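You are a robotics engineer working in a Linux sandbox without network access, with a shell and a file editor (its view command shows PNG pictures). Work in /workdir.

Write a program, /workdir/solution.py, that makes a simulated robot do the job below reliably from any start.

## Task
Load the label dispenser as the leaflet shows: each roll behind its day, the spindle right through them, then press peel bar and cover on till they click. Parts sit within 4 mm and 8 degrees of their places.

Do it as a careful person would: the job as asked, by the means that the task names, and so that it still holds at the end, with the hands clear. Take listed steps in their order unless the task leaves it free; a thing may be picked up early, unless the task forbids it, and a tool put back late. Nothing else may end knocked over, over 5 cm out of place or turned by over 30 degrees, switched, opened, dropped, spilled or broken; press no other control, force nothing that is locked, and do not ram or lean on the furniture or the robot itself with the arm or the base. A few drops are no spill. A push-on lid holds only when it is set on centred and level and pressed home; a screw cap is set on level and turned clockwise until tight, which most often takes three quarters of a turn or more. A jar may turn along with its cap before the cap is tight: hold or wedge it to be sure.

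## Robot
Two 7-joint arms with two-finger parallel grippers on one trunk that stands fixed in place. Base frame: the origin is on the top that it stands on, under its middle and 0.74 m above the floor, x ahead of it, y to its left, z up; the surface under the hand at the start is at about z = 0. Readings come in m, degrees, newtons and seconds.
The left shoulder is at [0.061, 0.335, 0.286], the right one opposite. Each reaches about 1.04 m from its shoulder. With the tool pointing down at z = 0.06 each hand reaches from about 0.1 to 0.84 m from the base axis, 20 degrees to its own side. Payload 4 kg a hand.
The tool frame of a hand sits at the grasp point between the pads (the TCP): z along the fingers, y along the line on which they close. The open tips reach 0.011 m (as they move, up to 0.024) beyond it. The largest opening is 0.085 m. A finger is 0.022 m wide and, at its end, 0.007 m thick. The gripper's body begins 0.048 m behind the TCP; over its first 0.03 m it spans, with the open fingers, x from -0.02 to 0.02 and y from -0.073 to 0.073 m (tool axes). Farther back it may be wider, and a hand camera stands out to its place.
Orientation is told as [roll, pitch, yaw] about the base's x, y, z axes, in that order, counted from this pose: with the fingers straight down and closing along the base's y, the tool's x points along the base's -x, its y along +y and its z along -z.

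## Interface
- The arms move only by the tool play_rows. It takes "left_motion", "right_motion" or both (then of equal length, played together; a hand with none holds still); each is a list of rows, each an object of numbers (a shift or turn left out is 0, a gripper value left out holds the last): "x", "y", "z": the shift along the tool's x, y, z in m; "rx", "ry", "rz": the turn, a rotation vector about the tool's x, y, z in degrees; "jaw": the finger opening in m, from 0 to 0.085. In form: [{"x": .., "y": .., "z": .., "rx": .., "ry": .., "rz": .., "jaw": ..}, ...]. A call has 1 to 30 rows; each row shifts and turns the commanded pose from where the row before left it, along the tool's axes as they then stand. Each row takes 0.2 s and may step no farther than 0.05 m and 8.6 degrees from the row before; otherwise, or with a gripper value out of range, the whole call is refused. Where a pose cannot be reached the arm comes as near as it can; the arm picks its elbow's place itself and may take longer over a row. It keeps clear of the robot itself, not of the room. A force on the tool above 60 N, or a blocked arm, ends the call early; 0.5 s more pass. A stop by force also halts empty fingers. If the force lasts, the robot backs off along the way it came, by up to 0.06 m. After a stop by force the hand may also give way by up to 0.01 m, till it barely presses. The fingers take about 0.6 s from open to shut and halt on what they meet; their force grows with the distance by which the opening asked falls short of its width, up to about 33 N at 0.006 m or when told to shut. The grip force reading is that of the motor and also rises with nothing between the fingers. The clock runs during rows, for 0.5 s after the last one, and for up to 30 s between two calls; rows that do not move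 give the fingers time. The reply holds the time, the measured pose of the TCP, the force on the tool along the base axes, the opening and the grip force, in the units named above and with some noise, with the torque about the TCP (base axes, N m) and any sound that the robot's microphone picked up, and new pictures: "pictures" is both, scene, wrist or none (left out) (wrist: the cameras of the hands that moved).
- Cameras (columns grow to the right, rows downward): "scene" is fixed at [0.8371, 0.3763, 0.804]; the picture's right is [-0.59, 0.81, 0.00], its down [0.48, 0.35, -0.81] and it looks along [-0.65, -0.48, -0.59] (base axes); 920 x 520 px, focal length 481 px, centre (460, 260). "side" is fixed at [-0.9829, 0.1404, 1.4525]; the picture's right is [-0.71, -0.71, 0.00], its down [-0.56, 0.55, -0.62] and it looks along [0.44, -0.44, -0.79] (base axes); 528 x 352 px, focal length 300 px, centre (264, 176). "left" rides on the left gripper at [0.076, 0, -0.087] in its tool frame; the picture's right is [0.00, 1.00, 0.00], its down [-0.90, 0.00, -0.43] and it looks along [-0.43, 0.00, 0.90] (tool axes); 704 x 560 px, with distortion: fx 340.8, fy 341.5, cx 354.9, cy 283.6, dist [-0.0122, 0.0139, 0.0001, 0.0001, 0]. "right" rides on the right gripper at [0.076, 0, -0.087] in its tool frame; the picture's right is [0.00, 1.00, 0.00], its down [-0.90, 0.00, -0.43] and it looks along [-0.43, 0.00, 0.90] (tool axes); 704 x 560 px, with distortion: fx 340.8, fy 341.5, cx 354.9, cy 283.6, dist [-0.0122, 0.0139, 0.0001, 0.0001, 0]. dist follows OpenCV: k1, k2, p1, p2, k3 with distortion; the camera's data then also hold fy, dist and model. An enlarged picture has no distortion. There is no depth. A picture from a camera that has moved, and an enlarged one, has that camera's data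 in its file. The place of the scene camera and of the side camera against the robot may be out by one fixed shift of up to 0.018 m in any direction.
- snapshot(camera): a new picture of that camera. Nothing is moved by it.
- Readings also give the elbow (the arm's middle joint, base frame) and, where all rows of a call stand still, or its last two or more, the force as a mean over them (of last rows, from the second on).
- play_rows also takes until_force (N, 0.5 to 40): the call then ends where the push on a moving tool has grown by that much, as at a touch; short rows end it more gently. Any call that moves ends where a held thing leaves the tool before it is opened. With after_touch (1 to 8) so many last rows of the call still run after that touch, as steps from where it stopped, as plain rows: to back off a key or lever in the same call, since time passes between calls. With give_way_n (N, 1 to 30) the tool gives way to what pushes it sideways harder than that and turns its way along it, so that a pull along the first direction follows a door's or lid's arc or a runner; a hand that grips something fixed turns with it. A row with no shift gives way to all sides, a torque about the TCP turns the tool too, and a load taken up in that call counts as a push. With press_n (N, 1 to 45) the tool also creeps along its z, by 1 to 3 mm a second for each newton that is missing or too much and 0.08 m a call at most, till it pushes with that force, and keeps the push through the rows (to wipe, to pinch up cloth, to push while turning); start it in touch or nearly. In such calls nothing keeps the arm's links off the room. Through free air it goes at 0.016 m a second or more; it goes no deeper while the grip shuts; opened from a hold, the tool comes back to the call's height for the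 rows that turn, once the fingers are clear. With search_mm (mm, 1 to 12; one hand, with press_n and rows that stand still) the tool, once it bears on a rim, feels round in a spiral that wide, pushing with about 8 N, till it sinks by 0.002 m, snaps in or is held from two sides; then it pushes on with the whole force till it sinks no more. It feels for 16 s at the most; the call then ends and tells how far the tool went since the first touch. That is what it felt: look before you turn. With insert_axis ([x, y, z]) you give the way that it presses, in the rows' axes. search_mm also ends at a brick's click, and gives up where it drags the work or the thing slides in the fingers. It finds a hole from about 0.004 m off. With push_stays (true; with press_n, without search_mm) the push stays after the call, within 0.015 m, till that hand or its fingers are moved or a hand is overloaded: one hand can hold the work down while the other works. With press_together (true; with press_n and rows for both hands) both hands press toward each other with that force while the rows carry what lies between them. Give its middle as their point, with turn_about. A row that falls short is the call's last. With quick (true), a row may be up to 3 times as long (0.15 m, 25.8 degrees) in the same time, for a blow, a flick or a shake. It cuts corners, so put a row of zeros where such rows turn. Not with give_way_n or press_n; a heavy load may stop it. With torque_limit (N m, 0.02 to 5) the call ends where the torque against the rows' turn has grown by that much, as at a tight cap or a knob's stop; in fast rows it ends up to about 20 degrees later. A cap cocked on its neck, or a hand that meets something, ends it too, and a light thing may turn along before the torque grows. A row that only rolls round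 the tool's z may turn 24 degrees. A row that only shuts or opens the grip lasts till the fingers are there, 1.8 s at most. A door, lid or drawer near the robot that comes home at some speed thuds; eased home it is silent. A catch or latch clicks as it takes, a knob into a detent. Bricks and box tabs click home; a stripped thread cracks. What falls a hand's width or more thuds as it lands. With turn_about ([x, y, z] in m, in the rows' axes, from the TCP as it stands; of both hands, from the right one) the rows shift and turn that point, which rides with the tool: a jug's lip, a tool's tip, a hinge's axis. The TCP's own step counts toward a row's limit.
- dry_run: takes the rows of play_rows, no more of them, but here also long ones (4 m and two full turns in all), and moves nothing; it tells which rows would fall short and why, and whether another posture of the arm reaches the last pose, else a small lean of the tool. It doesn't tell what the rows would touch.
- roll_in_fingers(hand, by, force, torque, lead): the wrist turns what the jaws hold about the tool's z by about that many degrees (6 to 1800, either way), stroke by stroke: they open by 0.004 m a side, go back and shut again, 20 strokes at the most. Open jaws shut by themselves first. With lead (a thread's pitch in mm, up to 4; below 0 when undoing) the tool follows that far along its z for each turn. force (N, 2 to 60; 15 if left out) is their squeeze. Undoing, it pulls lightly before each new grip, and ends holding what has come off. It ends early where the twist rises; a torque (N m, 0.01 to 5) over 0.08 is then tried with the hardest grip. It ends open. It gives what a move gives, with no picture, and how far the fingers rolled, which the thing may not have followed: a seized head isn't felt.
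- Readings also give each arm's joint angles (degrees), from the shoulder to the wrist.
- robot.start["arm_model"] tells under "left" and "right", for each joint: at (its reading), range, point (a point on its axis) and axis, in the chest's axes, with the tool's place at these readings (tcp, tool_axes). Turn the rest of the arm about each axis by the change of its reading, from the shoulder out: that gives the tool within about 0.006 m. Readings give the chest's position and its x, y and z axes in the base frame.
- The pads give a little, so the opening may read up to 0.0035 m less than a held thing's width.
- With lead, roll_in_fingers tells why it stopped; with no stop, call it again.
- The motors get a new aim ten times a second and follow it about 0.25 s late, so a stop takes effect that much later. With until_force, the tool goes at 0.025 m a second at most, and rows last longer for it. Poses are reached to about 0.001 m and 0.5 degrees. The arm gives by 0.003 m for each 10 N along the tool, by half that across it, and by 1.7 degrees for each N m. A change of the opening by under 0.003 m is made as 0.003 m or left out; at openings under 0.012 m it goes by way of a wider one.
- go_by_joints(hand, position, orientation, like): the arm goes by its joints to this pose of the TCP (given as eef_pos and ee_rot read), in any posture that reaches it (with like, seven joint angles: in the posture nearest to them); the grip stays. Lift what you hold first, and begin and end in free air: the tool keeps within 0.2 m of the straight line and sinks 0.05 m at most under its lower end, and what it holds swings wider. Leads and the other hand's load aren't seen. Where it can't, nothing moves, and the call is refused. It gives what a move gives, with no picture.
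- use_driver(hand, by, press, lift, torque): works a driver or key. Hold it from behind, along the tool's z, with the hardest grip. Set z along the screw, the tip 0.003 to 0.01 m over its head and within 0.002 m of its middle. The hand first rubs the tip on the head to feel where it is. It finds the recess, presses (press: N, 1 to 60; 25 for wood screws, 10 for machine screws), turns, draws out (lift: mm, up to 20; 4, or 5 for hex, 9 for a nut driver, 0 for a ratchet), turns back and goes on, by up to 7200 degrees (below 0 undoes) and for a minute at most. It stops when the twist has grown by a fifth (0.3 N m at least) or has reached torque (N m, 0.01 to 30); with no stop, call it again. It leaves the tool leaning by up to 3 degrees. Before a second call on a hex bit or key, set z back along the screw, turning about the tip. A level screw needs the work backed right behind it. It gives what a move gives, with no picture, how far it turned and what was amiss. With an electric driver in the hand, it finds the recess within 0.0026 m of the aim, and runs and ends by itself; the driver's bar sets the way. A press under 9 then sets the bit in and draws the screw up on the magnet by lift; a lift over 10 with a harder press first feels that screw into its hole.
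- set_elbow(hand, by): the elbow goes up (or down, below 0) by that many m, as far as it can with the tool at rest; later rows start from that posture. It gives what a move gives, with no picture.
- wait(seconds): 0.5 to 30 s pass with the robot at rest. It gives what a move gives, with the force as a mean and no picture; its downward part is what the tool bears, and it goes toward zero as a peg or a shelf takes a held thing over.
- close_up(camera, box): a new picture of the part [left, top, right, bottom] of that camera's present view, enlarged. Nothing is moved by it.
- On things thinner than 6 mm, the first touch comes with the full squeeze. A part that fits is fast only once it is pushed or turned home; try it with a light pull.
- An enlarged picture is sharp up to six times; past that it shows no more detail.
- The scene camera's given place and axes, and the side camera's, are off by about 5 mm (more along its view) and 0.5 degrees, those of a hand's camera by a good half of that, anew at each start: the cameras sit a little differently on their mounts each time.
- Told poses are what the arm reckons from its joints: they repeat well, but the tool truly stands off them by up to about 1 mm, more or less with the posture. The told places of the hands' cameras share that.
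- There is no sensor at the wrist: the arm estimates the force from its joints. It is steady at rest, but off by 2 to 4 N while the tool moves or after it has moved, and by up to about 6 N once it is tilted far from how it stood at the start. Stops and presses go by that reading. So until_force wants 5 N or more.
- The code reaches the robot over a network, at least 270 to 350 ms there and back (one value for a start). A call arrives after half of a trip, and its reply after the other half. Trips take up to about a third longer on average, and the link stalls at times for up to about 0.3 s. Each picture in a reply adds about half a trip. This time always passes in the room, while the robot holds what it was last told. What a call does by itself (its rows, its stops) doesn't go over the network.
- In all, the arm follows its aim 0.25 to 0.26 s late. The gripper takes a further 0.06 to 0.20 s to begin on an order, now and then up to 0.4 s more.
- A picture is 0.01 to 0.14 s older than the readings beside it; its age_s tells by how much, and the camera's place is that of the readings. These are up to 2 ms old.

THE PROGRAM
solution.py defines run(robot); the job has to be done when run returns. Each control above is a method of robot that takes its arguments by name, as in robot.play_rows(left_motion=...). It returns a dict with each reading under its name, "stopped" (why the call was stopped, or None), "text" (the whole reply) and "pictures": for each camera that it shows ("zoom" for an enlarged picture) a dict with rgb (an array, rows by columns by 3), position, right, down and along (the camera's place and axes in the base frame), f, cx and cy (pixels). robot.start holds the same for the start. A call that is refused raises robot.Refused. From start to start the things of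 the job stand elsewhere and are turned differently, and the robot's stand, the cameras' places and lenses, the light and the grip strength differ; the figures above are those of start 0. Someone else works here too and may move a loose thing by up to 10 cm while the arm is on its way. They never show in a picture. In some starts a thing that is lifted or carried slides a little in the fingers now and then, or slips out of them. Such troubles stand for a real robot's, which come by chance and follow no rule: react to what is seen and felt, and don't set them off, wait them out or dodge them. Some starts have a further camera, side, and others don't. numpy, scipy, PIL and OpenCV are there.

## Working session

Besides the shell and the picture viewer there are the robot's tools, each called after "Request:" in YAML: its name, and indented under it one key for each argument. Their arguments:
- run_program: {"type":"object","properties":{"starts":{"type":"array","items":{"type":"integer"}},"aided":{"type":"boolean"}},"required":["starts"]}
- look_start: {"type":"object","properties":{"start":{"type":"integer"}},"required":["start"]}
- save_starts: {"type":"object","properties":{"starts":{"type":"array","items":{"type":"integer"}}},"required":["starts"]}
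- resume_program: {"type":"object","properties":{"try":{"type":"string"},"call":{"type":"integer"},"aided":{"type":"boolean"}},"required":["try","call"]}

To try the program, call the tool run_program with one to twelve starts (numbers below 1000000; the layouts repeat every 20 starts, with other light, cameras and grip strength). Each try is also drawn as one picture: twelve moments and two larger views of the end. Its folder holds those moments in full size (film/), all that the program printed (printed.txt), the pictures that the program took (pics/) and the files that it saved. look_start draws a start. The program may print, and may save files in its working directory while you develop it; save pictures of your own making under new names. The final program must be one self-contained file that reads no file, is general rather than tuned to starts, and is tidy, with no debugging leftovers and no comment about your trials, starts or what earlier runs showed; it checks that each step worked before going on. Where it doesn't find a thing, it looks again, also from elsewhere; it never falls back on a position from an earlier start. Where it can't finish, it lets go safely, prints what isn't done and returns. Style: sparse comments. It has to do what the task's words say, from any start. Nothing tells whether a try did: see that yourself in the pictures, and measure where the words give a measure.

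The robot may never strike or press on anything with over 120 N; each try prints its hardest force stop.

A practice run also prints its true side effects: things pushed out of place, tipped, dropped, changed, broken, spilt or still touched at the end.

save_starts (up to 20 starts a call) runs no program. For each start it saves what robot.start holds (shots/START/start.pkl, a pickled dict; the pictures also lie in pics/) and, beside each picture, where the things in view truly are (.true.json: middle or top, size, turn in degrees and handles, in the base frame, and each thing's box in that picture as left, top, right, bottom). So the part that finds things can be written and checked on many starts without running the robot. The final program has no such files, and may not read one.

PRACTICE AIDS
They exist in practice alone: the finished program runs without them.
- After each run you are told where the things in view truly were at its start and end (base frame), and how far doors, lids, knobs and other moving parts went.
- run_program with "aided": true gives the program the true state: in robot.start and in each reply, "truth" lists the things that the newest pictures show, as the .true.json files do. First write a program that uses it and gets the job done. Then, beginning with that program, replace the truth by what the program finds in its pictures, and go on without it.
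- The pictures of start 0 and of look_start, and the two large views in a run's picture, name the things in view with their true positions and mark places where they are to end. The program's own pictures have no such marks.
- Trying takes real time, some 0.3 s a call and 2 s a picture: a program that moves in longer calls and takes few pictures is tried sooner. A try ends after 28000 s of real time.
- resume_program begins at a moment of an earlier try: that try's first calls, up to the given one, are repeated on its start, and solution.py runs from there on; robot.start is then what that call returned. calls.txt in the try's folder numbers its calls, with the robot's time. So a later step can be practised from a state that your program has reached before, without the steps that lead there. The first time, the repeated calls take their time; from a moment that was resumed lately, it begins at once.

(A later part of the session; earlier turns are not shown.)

View /workdir/tmp/a.png

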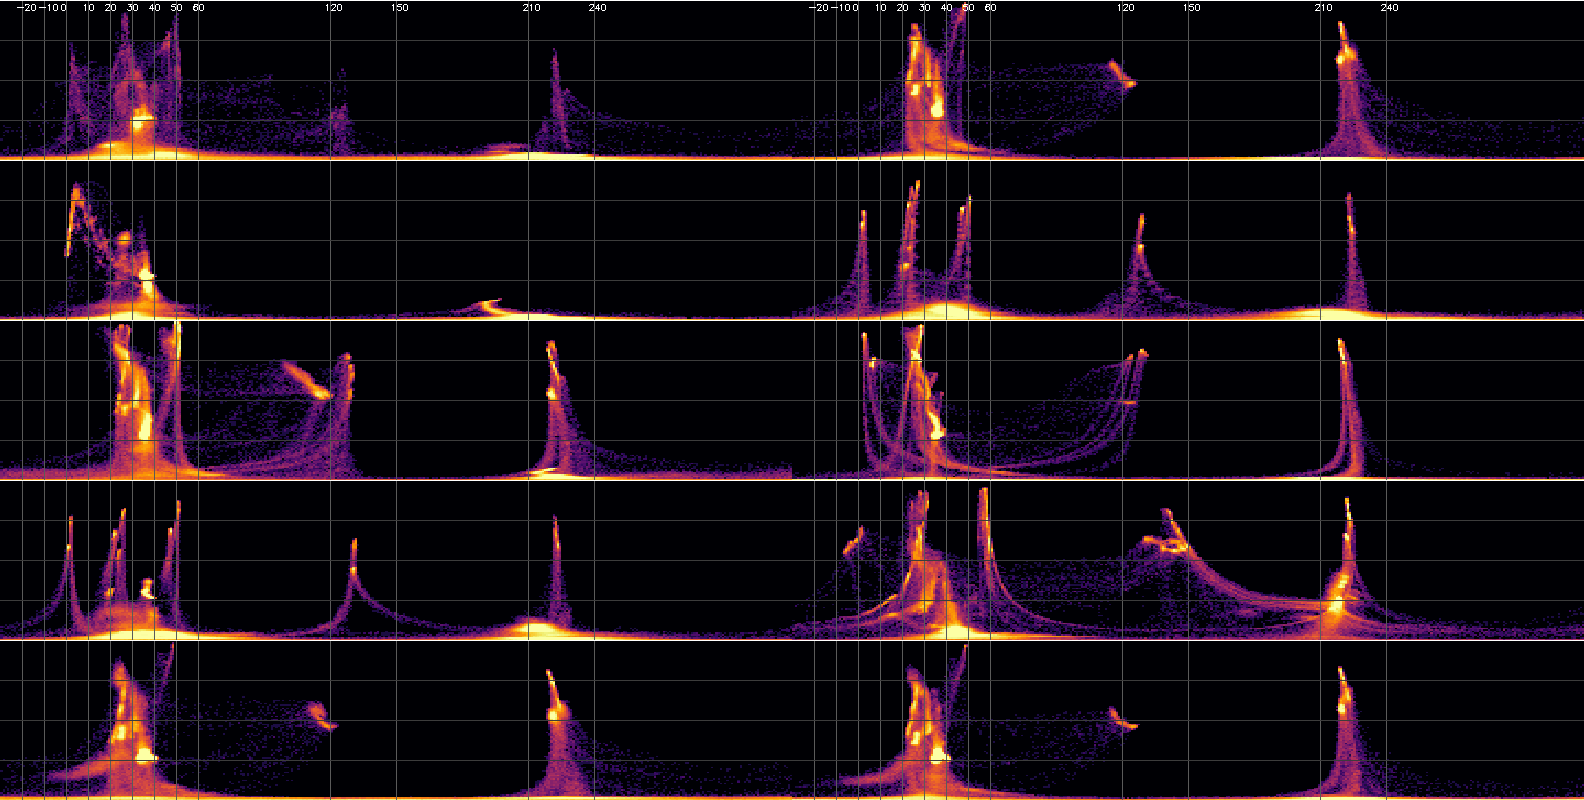

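```bash
cd /workdir && ls && wc -l src/*.py && cat src/a_base.py src/b_view.py
```

```text
c1.py
e1.py
geo.py
lib0.py
m1.py
m2.py
m3.py
offline.py
pics
runs
shots
show.py
solution.py
src
start0
tmp
   77 src/a_base.py
  296 src/b2_models.py
  204 src/b_view.py
  157 src/c_hand.py
   36 src/dev.py
   29 src/t_gather.py
  799 total
"""Load a day-label dispenser: seven rolls, the spindle, the peel bar and the cover."""
from itertools import combinations, product

import cv2
import numpy as np
from scipy.optimize import least_squares
from scipy.spatial.transform import Rotation

MM = 0.001
X, Y, Z = np.eye(3)
TOOL_DOWN = np.diag([-1.0, 1.0, -1.0, 1.0])


class Failed(Exception):
    """A step did not work."""


# ---------------------------------------------------------------- poses (4 x 4)

def unit(v):
    return v / (np.linalg.norm(v, axis=-1, keepdims=True) + 1e-12)


def wrap(degrees, period=360):
    return (degrees + period / 2) % period - period / 2


def pose_of(position=(0, 0, 0), axes=np.eye(3)):
    pose = np.eye(4)
    pose[:3, :3], pose[:3, 3] = axes, position
    return pose


def shift(x=0.0, y=0.0, z=0.0):
    return pose_of((x, y, z))


def turn(axis, degrees):
    return pose_of(axes=Rotation.from_rotvec(np.radians(degrees) * np.asarray(axis)).as_matrix())


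def flat(x, y, z, yaw):
    return shift(x, y, z) @ turn(Z, yaw)


def from_step(step):
    return pose_of(step[:3], Rotation.from_rotvec(step[3:]).as_matrix())


def to_step(pose):
    return np.r_[pose[:3, 3], Rotation.from_matrix(pose[:3, :3]).as_rotvec()]


def inv(pose):
    return pose_of(-pose[:3, :3].T @ pose[:3, 3], pose[:3, :3].T)


def apply(pose, points):
    return np.asarray(points) @ pose[:3, :3].T + pose[:3, 3]


def yaw_of(pose):
    return np.degrees(np.arctan2(pose[1, 0], pose[0, 0]))


def gap(a, b):
    """Distance and angle (degrees) between two poses."""
    step = to_step(inv(a) @ b)
    return np.linalg.norm(step[:3]), np.degrees(np.linalg.norm(step[3:]))


def at_height(pose, z):
    return shift(z=z - pose[2, 3]) @ pose


def box_corners(xs, ys, zs):
    return np.array(list(product(xs, ys, zs)), float)


# ---------------------------------------------------------------- pictures

# Hue, saturation, brightness and chroma ranges of each colour.
COLOURS = {
    "blue": ((195, 250), (0.33, 2), (0.10, 2), (-1, 2)),
    "yellow": ((42.5, 66), (0.47, 2), (0.22, 2), (-1, 2)),
    "red": ((-18, 13), (0.36, 2), (0.12, 2), (-1, 2)),
    "brown": ((12, 30.5), (0.22, 0.85), (0.08, 0.72), (-1, 0.40)),
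    "green": ((85, 165), (0.25, 2), (0.10, 2), (-1, 2)),
    "orange": ((15, 34), (0.56, 2), (0.25, 2), (0.27, 2)),
    "black": ((-99, 999), (-1, 0.36), (-1, 0.38), (-1, 2)),
    "wood": ((29, 46), (0.16, 0.70), (0.20, 2), (-1, 2)),
}
SOFTNESS = (4.0, 0.12, 0.10, 0.08)


def likeness(rgb, colour):
    """How much each pixel is of that colour, from 0 to 1."""
    rgb = np.ascontiguousarray(rgb, np.float32)
    hue, _, value = np.moveaxis(cv2.cvtColor(rgb.reshape(1, -1, 3), cv2.COLOR_RGB2HSV).reshape(rgb.shape), -1, 0)
    chroma = value - rgb.min(-1)
    result = 1.0
    features = ((hue + 40) % 360 - 40, chroma / (value + 0.02), value, chroma)
    for feature, (low, high), soft in zip(features, COLOURS[colour], SOFTNESS):
        result = result * np.clip(np.minimum(feature - low, high - feature) / soft + 0.5, 0, 1)
    return result.astype(np.float32)


def white_balance(rgb):
    """Gains that make the commonest pale colour neutral."""
    pixels = rgb[::4, ::4].reshape(-1, 3).astype(float)
    pixels = pixels[(pixels.min(1) > 40) & (pixels.max(1) < 235)]
    gain = np.ones(3)
    for paleness in (0.6, 0.85, 0.9):
        balanced = pixels * gain
        pale = pixels[balanced.min(1) > paleness * balanced.max(1)]
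        if len(pale) > 100:
            gain = 1 / np.median(pale / pale.mean(1, keepdims=True), 0)
    return gain.astype(np.float32)


def camera_pose(picture):
    axes = np.stack([picture["right"], picture["down"], picture["along"]], 1)
    return pose_of(picture["position"], Rotation.from_matrix(axes).as_matrix())


def project(lens, camera, points):
    local = apply(inv(camera), points)
    x, y = (local[..., i] / np.maximum(local[..., 2], 1e-3) for i in (0, 1))
    if lens.get("dist") is not None:
        k1, k2, p1, p2, k3 = lens["dist"]
        r = np.minimum(x * x + y * y, 4.0)
        x, y = x * k + 2 * p1 * x * y + p2 * (r + 2 * x * x), y * k + p1 * (r + 2 * y * y) + 2 * p2 * x * y
    return np.stack([lens["f"] * x + lens["cx"], lens.get("fy", lens["f"]) * y + lens["cy"]], -1)


def sample(image, pixels):
    grid = np.clip(pixels - 0.5, -9, 9999).astype(np.float32)
    return cv2.remap(image, grid[..., 0], grid[..., 1], cv2.INTER_LINEAR)


def tip_reach(opening):
    """How far the finger tips stand beyond the grasp point."""
    return 0.011 + 0.0133 * (1 - min(opening / 0.085, 1.0) ** 2.3)


def gripper_blocks(opening):
    """Convex pieces that enclose the gripper, in the tool's frame."""
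    w, tip = opening / 2, tip_reach(opening)
    pad = box_corners((-0.011, 0.011), (w, w + 0.007), (tip, tip - 0.038))
    back = np.r_[box_corners((-0.008, 0.008), (w + 0.006, w + 0.014), (tip - 0.002,)),
                 box_corners((-0.014, 0.014), (w + 0.002, w + 0.024), (tip - 0.04,))]
    links = np.r_[box_corners((-0.016, 0.016), (w + 0.002, w + 0.034), (tip - 0.036,)),
                  box_corners((-0.02, 0.02), (0.008, 0.075), (-0.07,))]
    palm = box_corners((-0.02, 0.02), (0, 0.03), (-0.054, -0.08))
    return [block * (1, side, 1) for block in (pad, back, links, palm) for side in (-1, 1)]


class View:
    """A picture of a hand's camera."""

    def __init__(self, hand, picture):
        self.hand, self.lens = hand, picture
        self.image = picture["rgb"].astype(np.float32) * (hand.gain / 255)
        self.told = camera_pose(picture)
        self.tool = self.told @ inv(hand.bracket)
        self.clear = np.ones(self.image.shape[:2], np.float32)
        self.maps = {}
        self.hide(self.tool, hand.opening)

    @property
    def camera(self):
        return self.told @ self.hand.mount

    @property
    def eye(self):
        return self.camera[:3, 3]

    def project(self, points):
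        return project(self.lens, self.camera, points)

    def hull(self, points):
        return cv2.convexHull(np.clip(self.project(points), -5000, 5000).astype(np.int32))

    def hide(self, tool, opening):
        for block in gripper_blocks(opening):
            cv2.fillConvexPoly(self.clear, self.hull(apply(tool, block)), 0)

    def scale(self, point):
        """Pixels to the metre at that point."""
        return self.lens["f"] / max(apply(inv(self.camera), point)[2], 0.02)

    def at_level(self, pixel, z):
        """The point at height z that is seen at this pixel."""
        target = np.array(pixel, float)
        for _ in range(3):
            ray = self.camera[:3, :3] @ [*((target - (self.lens["cx"], self.lens["cy"])) / self.lens["f"]), 1]
            point = self.eye + ray * (z - self.eye[2]) / min(ray[2], -0.05)
            target += pixel - self.project(point)
        return point

    def map(self, colour):
        if colour not in self.maps:
            self.maps[colour] = likeness(cv2.GaussianBlur(self.image, (0, 0), 0.8), colour) * self.clear
        return self.maps[colour]

    def values(self, image, points):
        return sample(image, self.project(np.reshape(points, (-1, 1, 3))))[:, 0]

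    def sees(self, points):
        return self.values(self.clear, points) > 0.99

    def blobs(self, colour, z, least, join=0.0):
        """Pixel lists of the patches of a colour whose area at height z is at least the given one."""
        scale = self.scale(self.at_level(np.array(self.clear.shape[::-1]) / 2, z))
        mask = (self.map(colour) > 0.5).astype(np.uint8)
        size = int(join * scale) | 1
        mask = cv2.morphologyEx(mask, cv2.MORPH_CLOSE, np.ones((size, size), np.uint8))
        count, labels, stats, _ = cv2.connectedComponentsWithStats(mask)
        large = [i for i in np.argsort(-stats[:, 4]) if i and stats[i, 4] > least * scale ** 2]
        return [np.argwhere(labels == i)[:, ::-1] + 0.5 for i in large[:14]]

    def cross_sections(self, points, tangents, outward, offsets, along):
        centre = self.project(points)
        tangent = unit(self.project(points + 1e-4 * tangents) - centre)
        normal = tangent[:, ::-1] * (1, -1)
        normal *= np.where(((self.project(points + 1e-4 * outward) - centre) * normal).sum(1) < 0, -1, 1)[:, None]
        grid = centre[:, None] + normal[:, None] * np.atleast_2d(offsets)[..., None]
        profile = np.mean([sample(self.image, grid + k * tangent[:, None]) for k in along], 0)
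        return centre, normal, profile, sample(self.clear, grid)

    def find_edges(self, points, tangents, outward, colour, reach):
        """Where a colour ends near each point: pixel, normal, and whether it was found and could be seen."""
        if colour == "steel":
            return self.find_rod(points, tangents, outward, reach)
        scale = self.scale(points.mean(0))
        pitch = max(0.5, scale * 0.00015)
        count = int(max(reach * scale, 1.5) / pitch) + 5
        offsets = np.arange(-count, count + 1) * pitch
        centre, normal, profile, clear = self.cross_sections(points, tangents, outward, offsets,
                                                             pitch * np.array([-4, -2, 0, 2, 4]))
        like = likeness(profile, colour)
        slope = np.linalg.norm(profile[:, 6:-2] - profile[:, 2:-6], axis=2)
        inside, outside = np.maximum(like[:, :-8], like[:, 1:-7]), np.minimum(like[:, 8:], like[:, 7:-1])
        brighter = profile[:, 7:-1].min(2) - profile[:, 1:-7].min(2)
        score = np.sqrt(slope) * inside * np.maximum(1 - outside, np.clip(brighter * 6 - 0.3, 0, 1))
        rows, best = np.arange(len(points)), score.argmax(1)
        found = score[rows, best] > 0.12
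        for _ in range(3):
            near = np.clip(best[:, None] + (-1, 0, 1), 0, slope.shape[1] - 1)
            best = near[rows, slope[rows[:, None], near].argmax(1)]
        found &= (best > 0) & (best < slope.shape[1] - 1)
        best = np.clip(best, 1, slope.shape[1] - 2)
        a, b, c = (slope[rows, best + k] for k in (-1, 0, 1))
        offset = offsets[best + 4] + pitch * np.clip(0.5 * (a - c) / np.minimum(a - 2 * b + c, -1e-6), -1, 1)
        visible = clear[:, count - 4:count + 5].min(1) > 0.99
        found &= visible & (clear[rows, best + 7] > 0.99) & (clear[rows, best + 1] > 0.99)
        return centre + normal * offset[:, None], normal, found, visible

    def find_rod(self, points, tangents, outward, reach):
        """As find_edges, for the middle line of the steel rod."""
        pitch, half = 0.25 * MM, int(ROD_RADIUS / (0.25 * MM))
        count = int(max(reach, 1.5 * MM) / pitch) + half + 10
        normals = unit(np.cross(tangents, points - self.eye))
        offsets = np.arange(-count, count + 1) * pitch
        grid = points[:, None] + normals[:, None] * offsets[:, None]
        profile = np.mean([sample(self.image, self.project(grid + k * MM * tangents[:, None]))
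                           for k in range(-6, 7, 2)], 0)
        visible = sample(self.clear, self.project(grid[:, count - half - 6:count + half + 7])).min(1) > 0.99
        score = []
        for middle in range(half + 10, 2 * count - half - 9):
            sides = [profile[:, middle + s * (half + 6) + np.arange(-3, 4)].mean(1, keepdims=True) for s in (-1, 1)]
            share = np.linspace(0, 1, 2 * half + 19)[:, None]
            window = profile[:, middle - half - 9:middle + half + 10]
            odd = np.minimum(np.linalg.norm(window - sides[0] * (1 - share) - sides[1] * share, axis=2), 0.16)
            score.append(odd[:, 9:-9].mean(1) - (odd[:, :8].mean(1) + odd[:, -8:].mean(1)) / 2)
        score = np.array(score).T
        weight = np.maximum(score - 0.85 * score.max(1, keepdims=True), 0) + 1e-9
        offset = weight @ offsets[half + 10:-half - 10] / weight.sum(1)
        normal = unit(self.project(points + 1e-4 * normals) - self.project(points))
        return self.project(points + normals * offset[:, None]), normal, visible & (score.max(1) > 0.035), visible
```

```bash
cd /workdir && cat src/b2_models.py
```

```text
# ---------------------------------------------------------------- the things

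# The dispenser's frame: on the top of its base plate, x from Monday to Sunday, y away from the day strip.
DAYS = (("Monday", "blue"), ("Tuesday", "yellow"), ("Wednesday", "red"), ("Thursday", "brown"),
        ("Friday", "green"), ("Saturday", "orange"), ("Sunday", "black"))
PLATE_TOP = 0.007
BAY_PITCH = 0.03033
AXIS_Y, AXIS_Z = 0.0266, 0.027
STRIP_Y = -0.0528
ROLL_RADIUS, ROLL_HALF = 0.026, 0.012
ROD_RADIUS = 0.005


def bay_x(day):
    return (day - 3) * BAY_PITCH


def rectangle_edges(x, y, half_x, half_y):
    sides = []
    for s in (-1, 1):
        sides += [((x + s * half_x, y + t * half_y, 0), Y, s * X) for t in np.linspace(-0.6, 0.6, 4)]
        sides += [((x + t * half_x, y + s * half_y, 0), X, s * Y) for t in np.linspace(-0.7, 0.7, 5)]
    return [np.array(column) for column in zip(*sides)]


def prism(profile, xs):
    return np.array([(x, y, z) for x in xs for y, z in profile])


def circle(radius, count=24):
    angles = np.arange(count) * 2 * np.pi / count
    return radius * np.stack([np.cos(angles), np.sin(angles)], 1)


def outline(corners, eye, spacing):
    """Points, tangents and outward directions along the silhouette of a convex body."""
    middle = corners.mean(0)
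    sight = unit(middle - eye)
    across = unit(np.cross(sight, (0.31, 0.52, 0.13)))
    rays = (corners - eye) @ np.stack([across, np.cross(sight, across), sight], 1)
    ring = corners[cv2.convexHull((1000 * rays[:, :2] / np.maximum(rays[:, 2:], 1e-3)).astype(np.float32),
                                  returnPoints=False)[:, 0]]
    points, tangents = [], []
    for a, b in zip(ring, np.roll(ring, -1, 0)):
        length = np.linalg.norm(np.cross(b - a, unit(a - eye)))
        count = int(length / spacing) if length > 0.03 else int(length / (1.5 * MM) + 0.3)
        points += [a + (b - a) * (k + 0.5) / count for k in range(count)]
        tangents += [unit(b - a)] * count
    points, tangents = np.array(points), np.array(tangents)
    outward = unit(np.cross(tangents, points - eye))
    return points, tangents, outward * np.sign(((points - middle) * outward).sum(1))[:, None]


class Dispenser:
    name = "dispenser"
    corners = box_corners((-0.117, 0.117), (-0.064, 0.063), (-PLATE_TOP, 0.056))
    strip = box_corners((-0.107, 0.107), (-0.063, -0.042), (0,))

    def __init__(self):
        self.empty = True

    def edges(self, eye):
        groups = [(*rectangle_edges(bay_x(i), STRIP_Y, 0.01395, 0.0088), colour) for i, (_, colour) in enumerate(DAYS)]
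        if self.empty:
            groups += [(*rectangle_edges(bay_x(i), AXIS_Y, 0.01114, 0.0076), DAYS[i][1]) for i in range(6)]
        return groups


class Roll:
    """x along its axis."""
    corners = solid = prism(circle(ROLL_RADIUS), (-ROLL_HALF, ROLL_HALF))
    area = 350e-6

    def __init__(self, day):
        self.name, self.colour = f"{DAYS[day][0]} roll", DAYS[day][1]
        self.seat = shift(bay_x(day), AXIS_Y, AXIS_Z)

    def postures(self, bearing):
        return [flat(0, 0, 0.034, yaw) for yaw in range(0, 180, 15)] + [shift(z=0.016) @ turn(Y, 90)]

    def edges(self, eye):
        radial = prism(circle(1, 60), (0,))
        around = np.cross(X, radial)
        facing = (unit(eye - ROLL_RADIUS * radial) * radial).sum(1)
        parts = []
        for s in (-1, 1):
            front = facing > 0.35
            parts.append((ROLL_RADIUS * radial[front] + s * LABEL_HALF * X, around[front], s * X + 0 * around[front]))
            if s * unit(eye - s * ROLL_HALF * X)[0] > 0.2:
                parts.append((ROLL_RADIUS * radial + s * ROLL_HALF * X, around, radial))
        distance = np.hypot(*eye[1:])
        if distance > 2 * ROLL_RADIUS:
            for s in (-1, 1):
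                angle = np.arctan2(eye[2], eye[1]) + s * np.arccos(ROLL_RADIUS / distance)
                normal = np.tile((0, np.cos(angle), np.sin(angle)), (7, 1))
                parts.append((ROLL_RADIUS * normal + np.linspace(-0.008, 0.008, 7)[:, None] * X, X + 0 * normal, normal))
        return [(*(np.concatenate(column) for column in zip(*parts)), self.colour)]


class RedPart:
    """Found by its convex red piece, which lies along x."""
    colour = "red"

    def postures(self, bearing):
        return [flat(0, 0, self.height, bearing + yaw) for yaw in self.doubt]

    def edges(self, eye):
        return [(*outline(self.solid, eye, 0.005), self.colour)]


class PeelBar(RedPart):
    name, area, height, doubt = "peel bar", 900e-6, 0.023, (-1, 0, 1)
    corners = solid = prism(np.array([(-6, -3.5), (-6, 3.5), (-3, 7), (3, 7), (6, 3.5), (6, -3.5), (3, -7), (-3, -7)]) * MM,
                            (-0.112, 0.112))
    seat = shift(0, -0.0302, 0.014)


class Cover(RedPart):
    """Its frame is in the middle of the handle."""
    name, area, height, doubt = "cover", 350e-6, 0.035, (-30, -15, 0, 15, 30)
    solid = np.concatenate([box_corners((-x, x), (-y, y), (-0.008, z)) for x, y, z in
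                            ((0.022, 0.0055, 0.0065), (0.0205, 0.007, 0.0065), (0.0205, 0.0055, 0.008))])
    corners = box_corners((-0.1205, 0.1205), (-0.0315, 0.0315), (-0.027, -0.008))
    seat = shift(0, AXIS_Y, 0.066)


class Spindle(RedPart):
    """Its frame is in the middle of the knob, x toward the tip."""
    name, area, height, doubt = "spindle", 250e-6, 0.021, range(0, 180, 30)
    tip = 0.241
    solid = prism(circle(0.0098, 16), (-0.013, 0.013))
    corners = box_corners((-0.013, tip), (-0.01, 0.01), (-0.01, 0.01))
    seat = flat(0.13, AXIS_Y, AXIS_Z, 180)

    def edges(self, eye):
        points, tangents, outward = outline(self.solid, eye, 0.005)
        free = (points[:, 0] < 0.012) | (abs(outward[:, 0]) < 0.7) | (eye[0] < 0)
        line = np.arange(0.03, self.tip - 0.012, 0.008)[:, None] * X
        return [(points[free], tangents[free], outward[free], self.colour), (line, X + 0 * line, Y + 0 * line, "steel")]


LABEL_HALF = 0.0108


# ---------------------------------------------------------------- fitting the things to pictures

def match_edges(thing, pose, view, reach):
    """The thing's edge points that were found, their pixels and normals, and how many should show."""
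    rows, shown = [], 0
    for points, tangents, outward, colour in thing.edges(apply(inv(pose), view.eye)):
        pixels, normals, found, visible = view.find_edges(
            apply(pose, points), tangents @ pose[:3, :3].T, outward @ pose[:3, :3].T, colour, reach)
        rows.append((points[found], pixels[found], normals[found]))
        shown += visible.sum()
    return (*(np.concatenate(column) for column in zip(*rows)), shown)


def edge_errors(match, lens, camera, pose):
    points, pixels, normals, _ = match
    return ((project(lens, camera, apply(pose, points)) - pixels) * normals).sum(1)


def soften(errors):
    return np.sign(errors) * np.sqrt(np.log1p(errors ** 2))


def fit(thing, pose, views, slack, reaches=(3, 2, 1)):
    """Refine a pose; slack is its doubt along and about its own axes (mm, degrees).

    Returns the pose and the share of the thing's edges in view that are where it says.
    """
    slack = np.array(slack) * [MM, MM, MM, *[np.pi / 180] * 3]
    start, x = pose, np.zeros(6)
    grain = [max(0.5, view.scale(pose[:3, 3]) * 0.2 * MM) for view in views]
    cameras = [view.camera for view in views]
    for reach in reaches:
        matches = [match_edges(thing, pose, view, reach * MM) for view in views]
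        if sum(len(match[0]) for match in matches) < 10:
            return pose, 0.0

        def errors(x, widen):
            moved = start @ from_step(x * slack)
            return np.concatenate([edge_errors(match, view.lens, camera, moved) / (size * widen)
                                   for match, view, camera, size in zip(matches, views, cameras, grain)])

        x = least_squares(lambda x: np.r_[soften(errors(x, reach)), x], x, method="lm", max_nfev=70, xtol=1e-4, ftol=1e-4).x
        pose = start @ from_step(x * slack)
    return pose, (abs(errors(x, 1)) < 2).sum() / max(sum(match[3] for match in matches), 30)


def calibrate(hand, dispenser, pose, views):
    """Find how the camera sits on the hand from several views of the dispenser; gives the dispenser's pose."""
    matches = []
    for view in views:
        seen, quality = fit(dispenser, pose, [view], (10, 10, 5, 0.5, 0.5, 2), (7, 4, 2, 1))
        if quality > 0.45:
            matches.append((view, match_edges(dispenser, seen, view, 1 * MM)))
    if len(matches) < 3:
        return None
    pose = at_height(pose, PLATE_TOP)
    mount_slack = np.array([0.004] * 3 + [0.005] * 3)
    pose_slack = np.array([0.01, 0.01, 0.0005, 0, 0, 0.03])
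    arm_slack = np.array([0.0004] * 3 + [0.001] * 3)

    def errors(x):
        mount, moved = from_step(x[:6] * mount_slack), pose @ from_step(x[6:12] * pose_slack)
        terms = [edge_errors(match, view.lens, view.told @ mount @ from_step(own * arm_slack), moved) / 0.6
                 for (view, match), own in zip(matches, x[12:].reshape(-1, 6))]
        return np.r_[np.concatenate(terms), x]

    x = least_squares(errors, np.zeros(12 + 6 * len(matches))).x
    x = least_squares(errors, x, loss="soft_l1").x
    hand.mount = from_step(x[:6] * mount_slack)
    return pose @ from_step(x[6:12] * pose_slack)


def find_dispenser(dispenser, view):
    """Search a picture for the day strip."""
    spots = [(i, view.at_level(blob.mean(0), PLATE_TOP)) for i in (0, 1, 2, 4, 5)
             for blob in view.blobs(DAYS[i][1], PLATE_TOP, 50e-6, 0.004)]
    cell = box_corners((-0.012, -0.006, 0, 0.006, 0.012), (-0.007, 0.007), (0,))
    guesses = []
    for (i, a), (j, b) in combinations(spots, 2):
        if i < j and abs(np.linalg.norm(b - a) - (j - i) * BAY_PITCH) < 0.007:
            yaw = np.degrees(np.arctan2(*(b - a)[1::-1]))
            for y in (STRIP_Y, AXIS_Y):
                pose = flat(*(a + b) / 2, yaw) @ shift(-bay_x((i + j) / 2), -y)
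                score = sum(view.values(view.map(colour), apply(pose, cell + (bay_x(k), STRIP_Y, 0))).mean()
                            for k, (_, colour) in enumerate(DAYS))
                score += sum(view.values(view.map("black"), apply(pose, cell + (bay_x(k), -0.028, 0))).mean()
                             for k in range(7)) / 4
                guesses.append((score, pose))
    guesses.sort(key=lambda guess: -guess[0])
    fits = [fit(dispenser, pose, [view], (5, 5, 3, 0, 0, 3), (4, 3, 2, 1)) for score, pose in guesses[:4] if score > 1.5]
    fits = [(pose, quality) for pose, quality in fits if view.sees(apply(pose, cell * (8, 1, 1) + STRIP_Y * Y)).mean() > 0.5]
    return max(fits, key=lambda found: found[1], default=(None, 0.0))


def silhouette_match(view, thing, posture, pixel, span):
    """Slide the thing's silhouette over the picture near a pixel; gives the score and the pose."""
    pose = pose_of(view.at_level(pixel, posture[2, 3]), posture[:3, :3])
    scale = view.scale(pose[:3, 3])
    shrink = min(1.0, 1 / (scale * MM))
    shape = view.hull(apply(pose, thing.solid))[:, 0]
    low, high = shape.min(0) - int(0.006 * scale), shape.max(0) + int(0.006 * scale)
    if (high - low).max() > 2500:
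        return 0.0, pose
    body = np.zeros((shrink * (high - low))[::-1].astype(int) + 1, np.float32)
    cv2.fillConvexPoly(body, np.round(shrink * (shape - low)).astype(np.int32), 1)
    ring = cv2.dilate(body, np.ones((9, 9))) - body
    margin = int(span * scale * shrink) + 1
    grid = np.mgrid[-margin:body.shape[0] + margin, -margin:body.shape[1] + margin].T.swapaxes(0, 1)[..., ::-1]
    crop = sample(view.map(thing.colour), low + grid / shrink)
    scores = cv2.matchTemplate(crop, body / body.sum() - ring / max(ring.sum(), 1), cv2.TM_CCORR)
    _, score, _, corner = cv2.minMaxLoc(scores)
    return score, pose_of(view.at_level(pixel + (np.array(corner) - margin) / shrink, posture[2, 3]), posture[:3, :3])


def rod_direction(view, pose):
    """Turn a knob's pose toward the rod that sticks out of it."""
    band = box_corners(np.linspace(0.025, 0.2, 36), np.linspace(-0.009, 0.009, 19), (0,))
    scores = []
    for yaw in np.arange(0, 360, 0.75):
        pixels = view.project(apply(flat(*pose[:3, 3], yaw), band)).reshape(36, 19, 2)
        clear = sample(view.clear, pixels).min(1) > 0.99
        steps = np.diff(sample(view.image, pixels)[clear], axis=1)
        scores.append(np.linalg.norm(np.median(steps, 0), axis=1).sum() if clear.sum() > 8 else 0)
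    return flat(*pose[:3, 3], 0.75 * np.argmax(scores))


def find_part(thing, view, allowed):
    """Search a picture for a loose part; gives its pose and the quality of the fit."""
    guesses = []
    for blob in view.blobs(thing.colour, 0.035, thing.area, 0.004):
        middle = view.at_level(blob.mean(0), 0.035)
        scale = view.scale(middle)
        spread, axes = np.linalg.eigh(np.cov(blob.T) + 1e-6 * np.eye(2))
        length = np.sqrt(12 * spread[1]) / scale
        size = np.linalg.norm(np.ptp(thing.solid, axis=0))
        if not 0.35 * size < length < 2.6 * size or not allowed(middle):
            continue
        ahead = view.at_level(blob.mean(0) + 5 * axes[:, 1], 0.035) - middle
        bearing = np.degrees(np.arctan2(ahead[1], ahead[0]))
        span = 0.012 + abs(length - size) / 2
        found = [silhouette_match(view, thing, posture, blob.mean(0), span) for posture in thing.postures(bearing)]
        guesses += sorted(found, key=lambda guess: -guess[0])[:4 if isinstance(thing, Roll) else 1]
    fits = []
    for score, pose in sorted(guesses, key=lambda guess: -guess[0])[:8]:
        if score > 0.3 and allowed(pose[:3, 3]):
            if isinstance(thing, Spindle):
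                pose = rod_direction(view, pose)
            slack = (6, 6, 6, 0, 4, 8) if isinstance(thing, Roll) else (6, 6, 6, 0, 1, 8)
            fits.append(fit(thing, pose, [view], slack, (4, 3, 2, 1.5)))
    return max(fits, key=lambda found: found[1], default=(None, 0.0))
```

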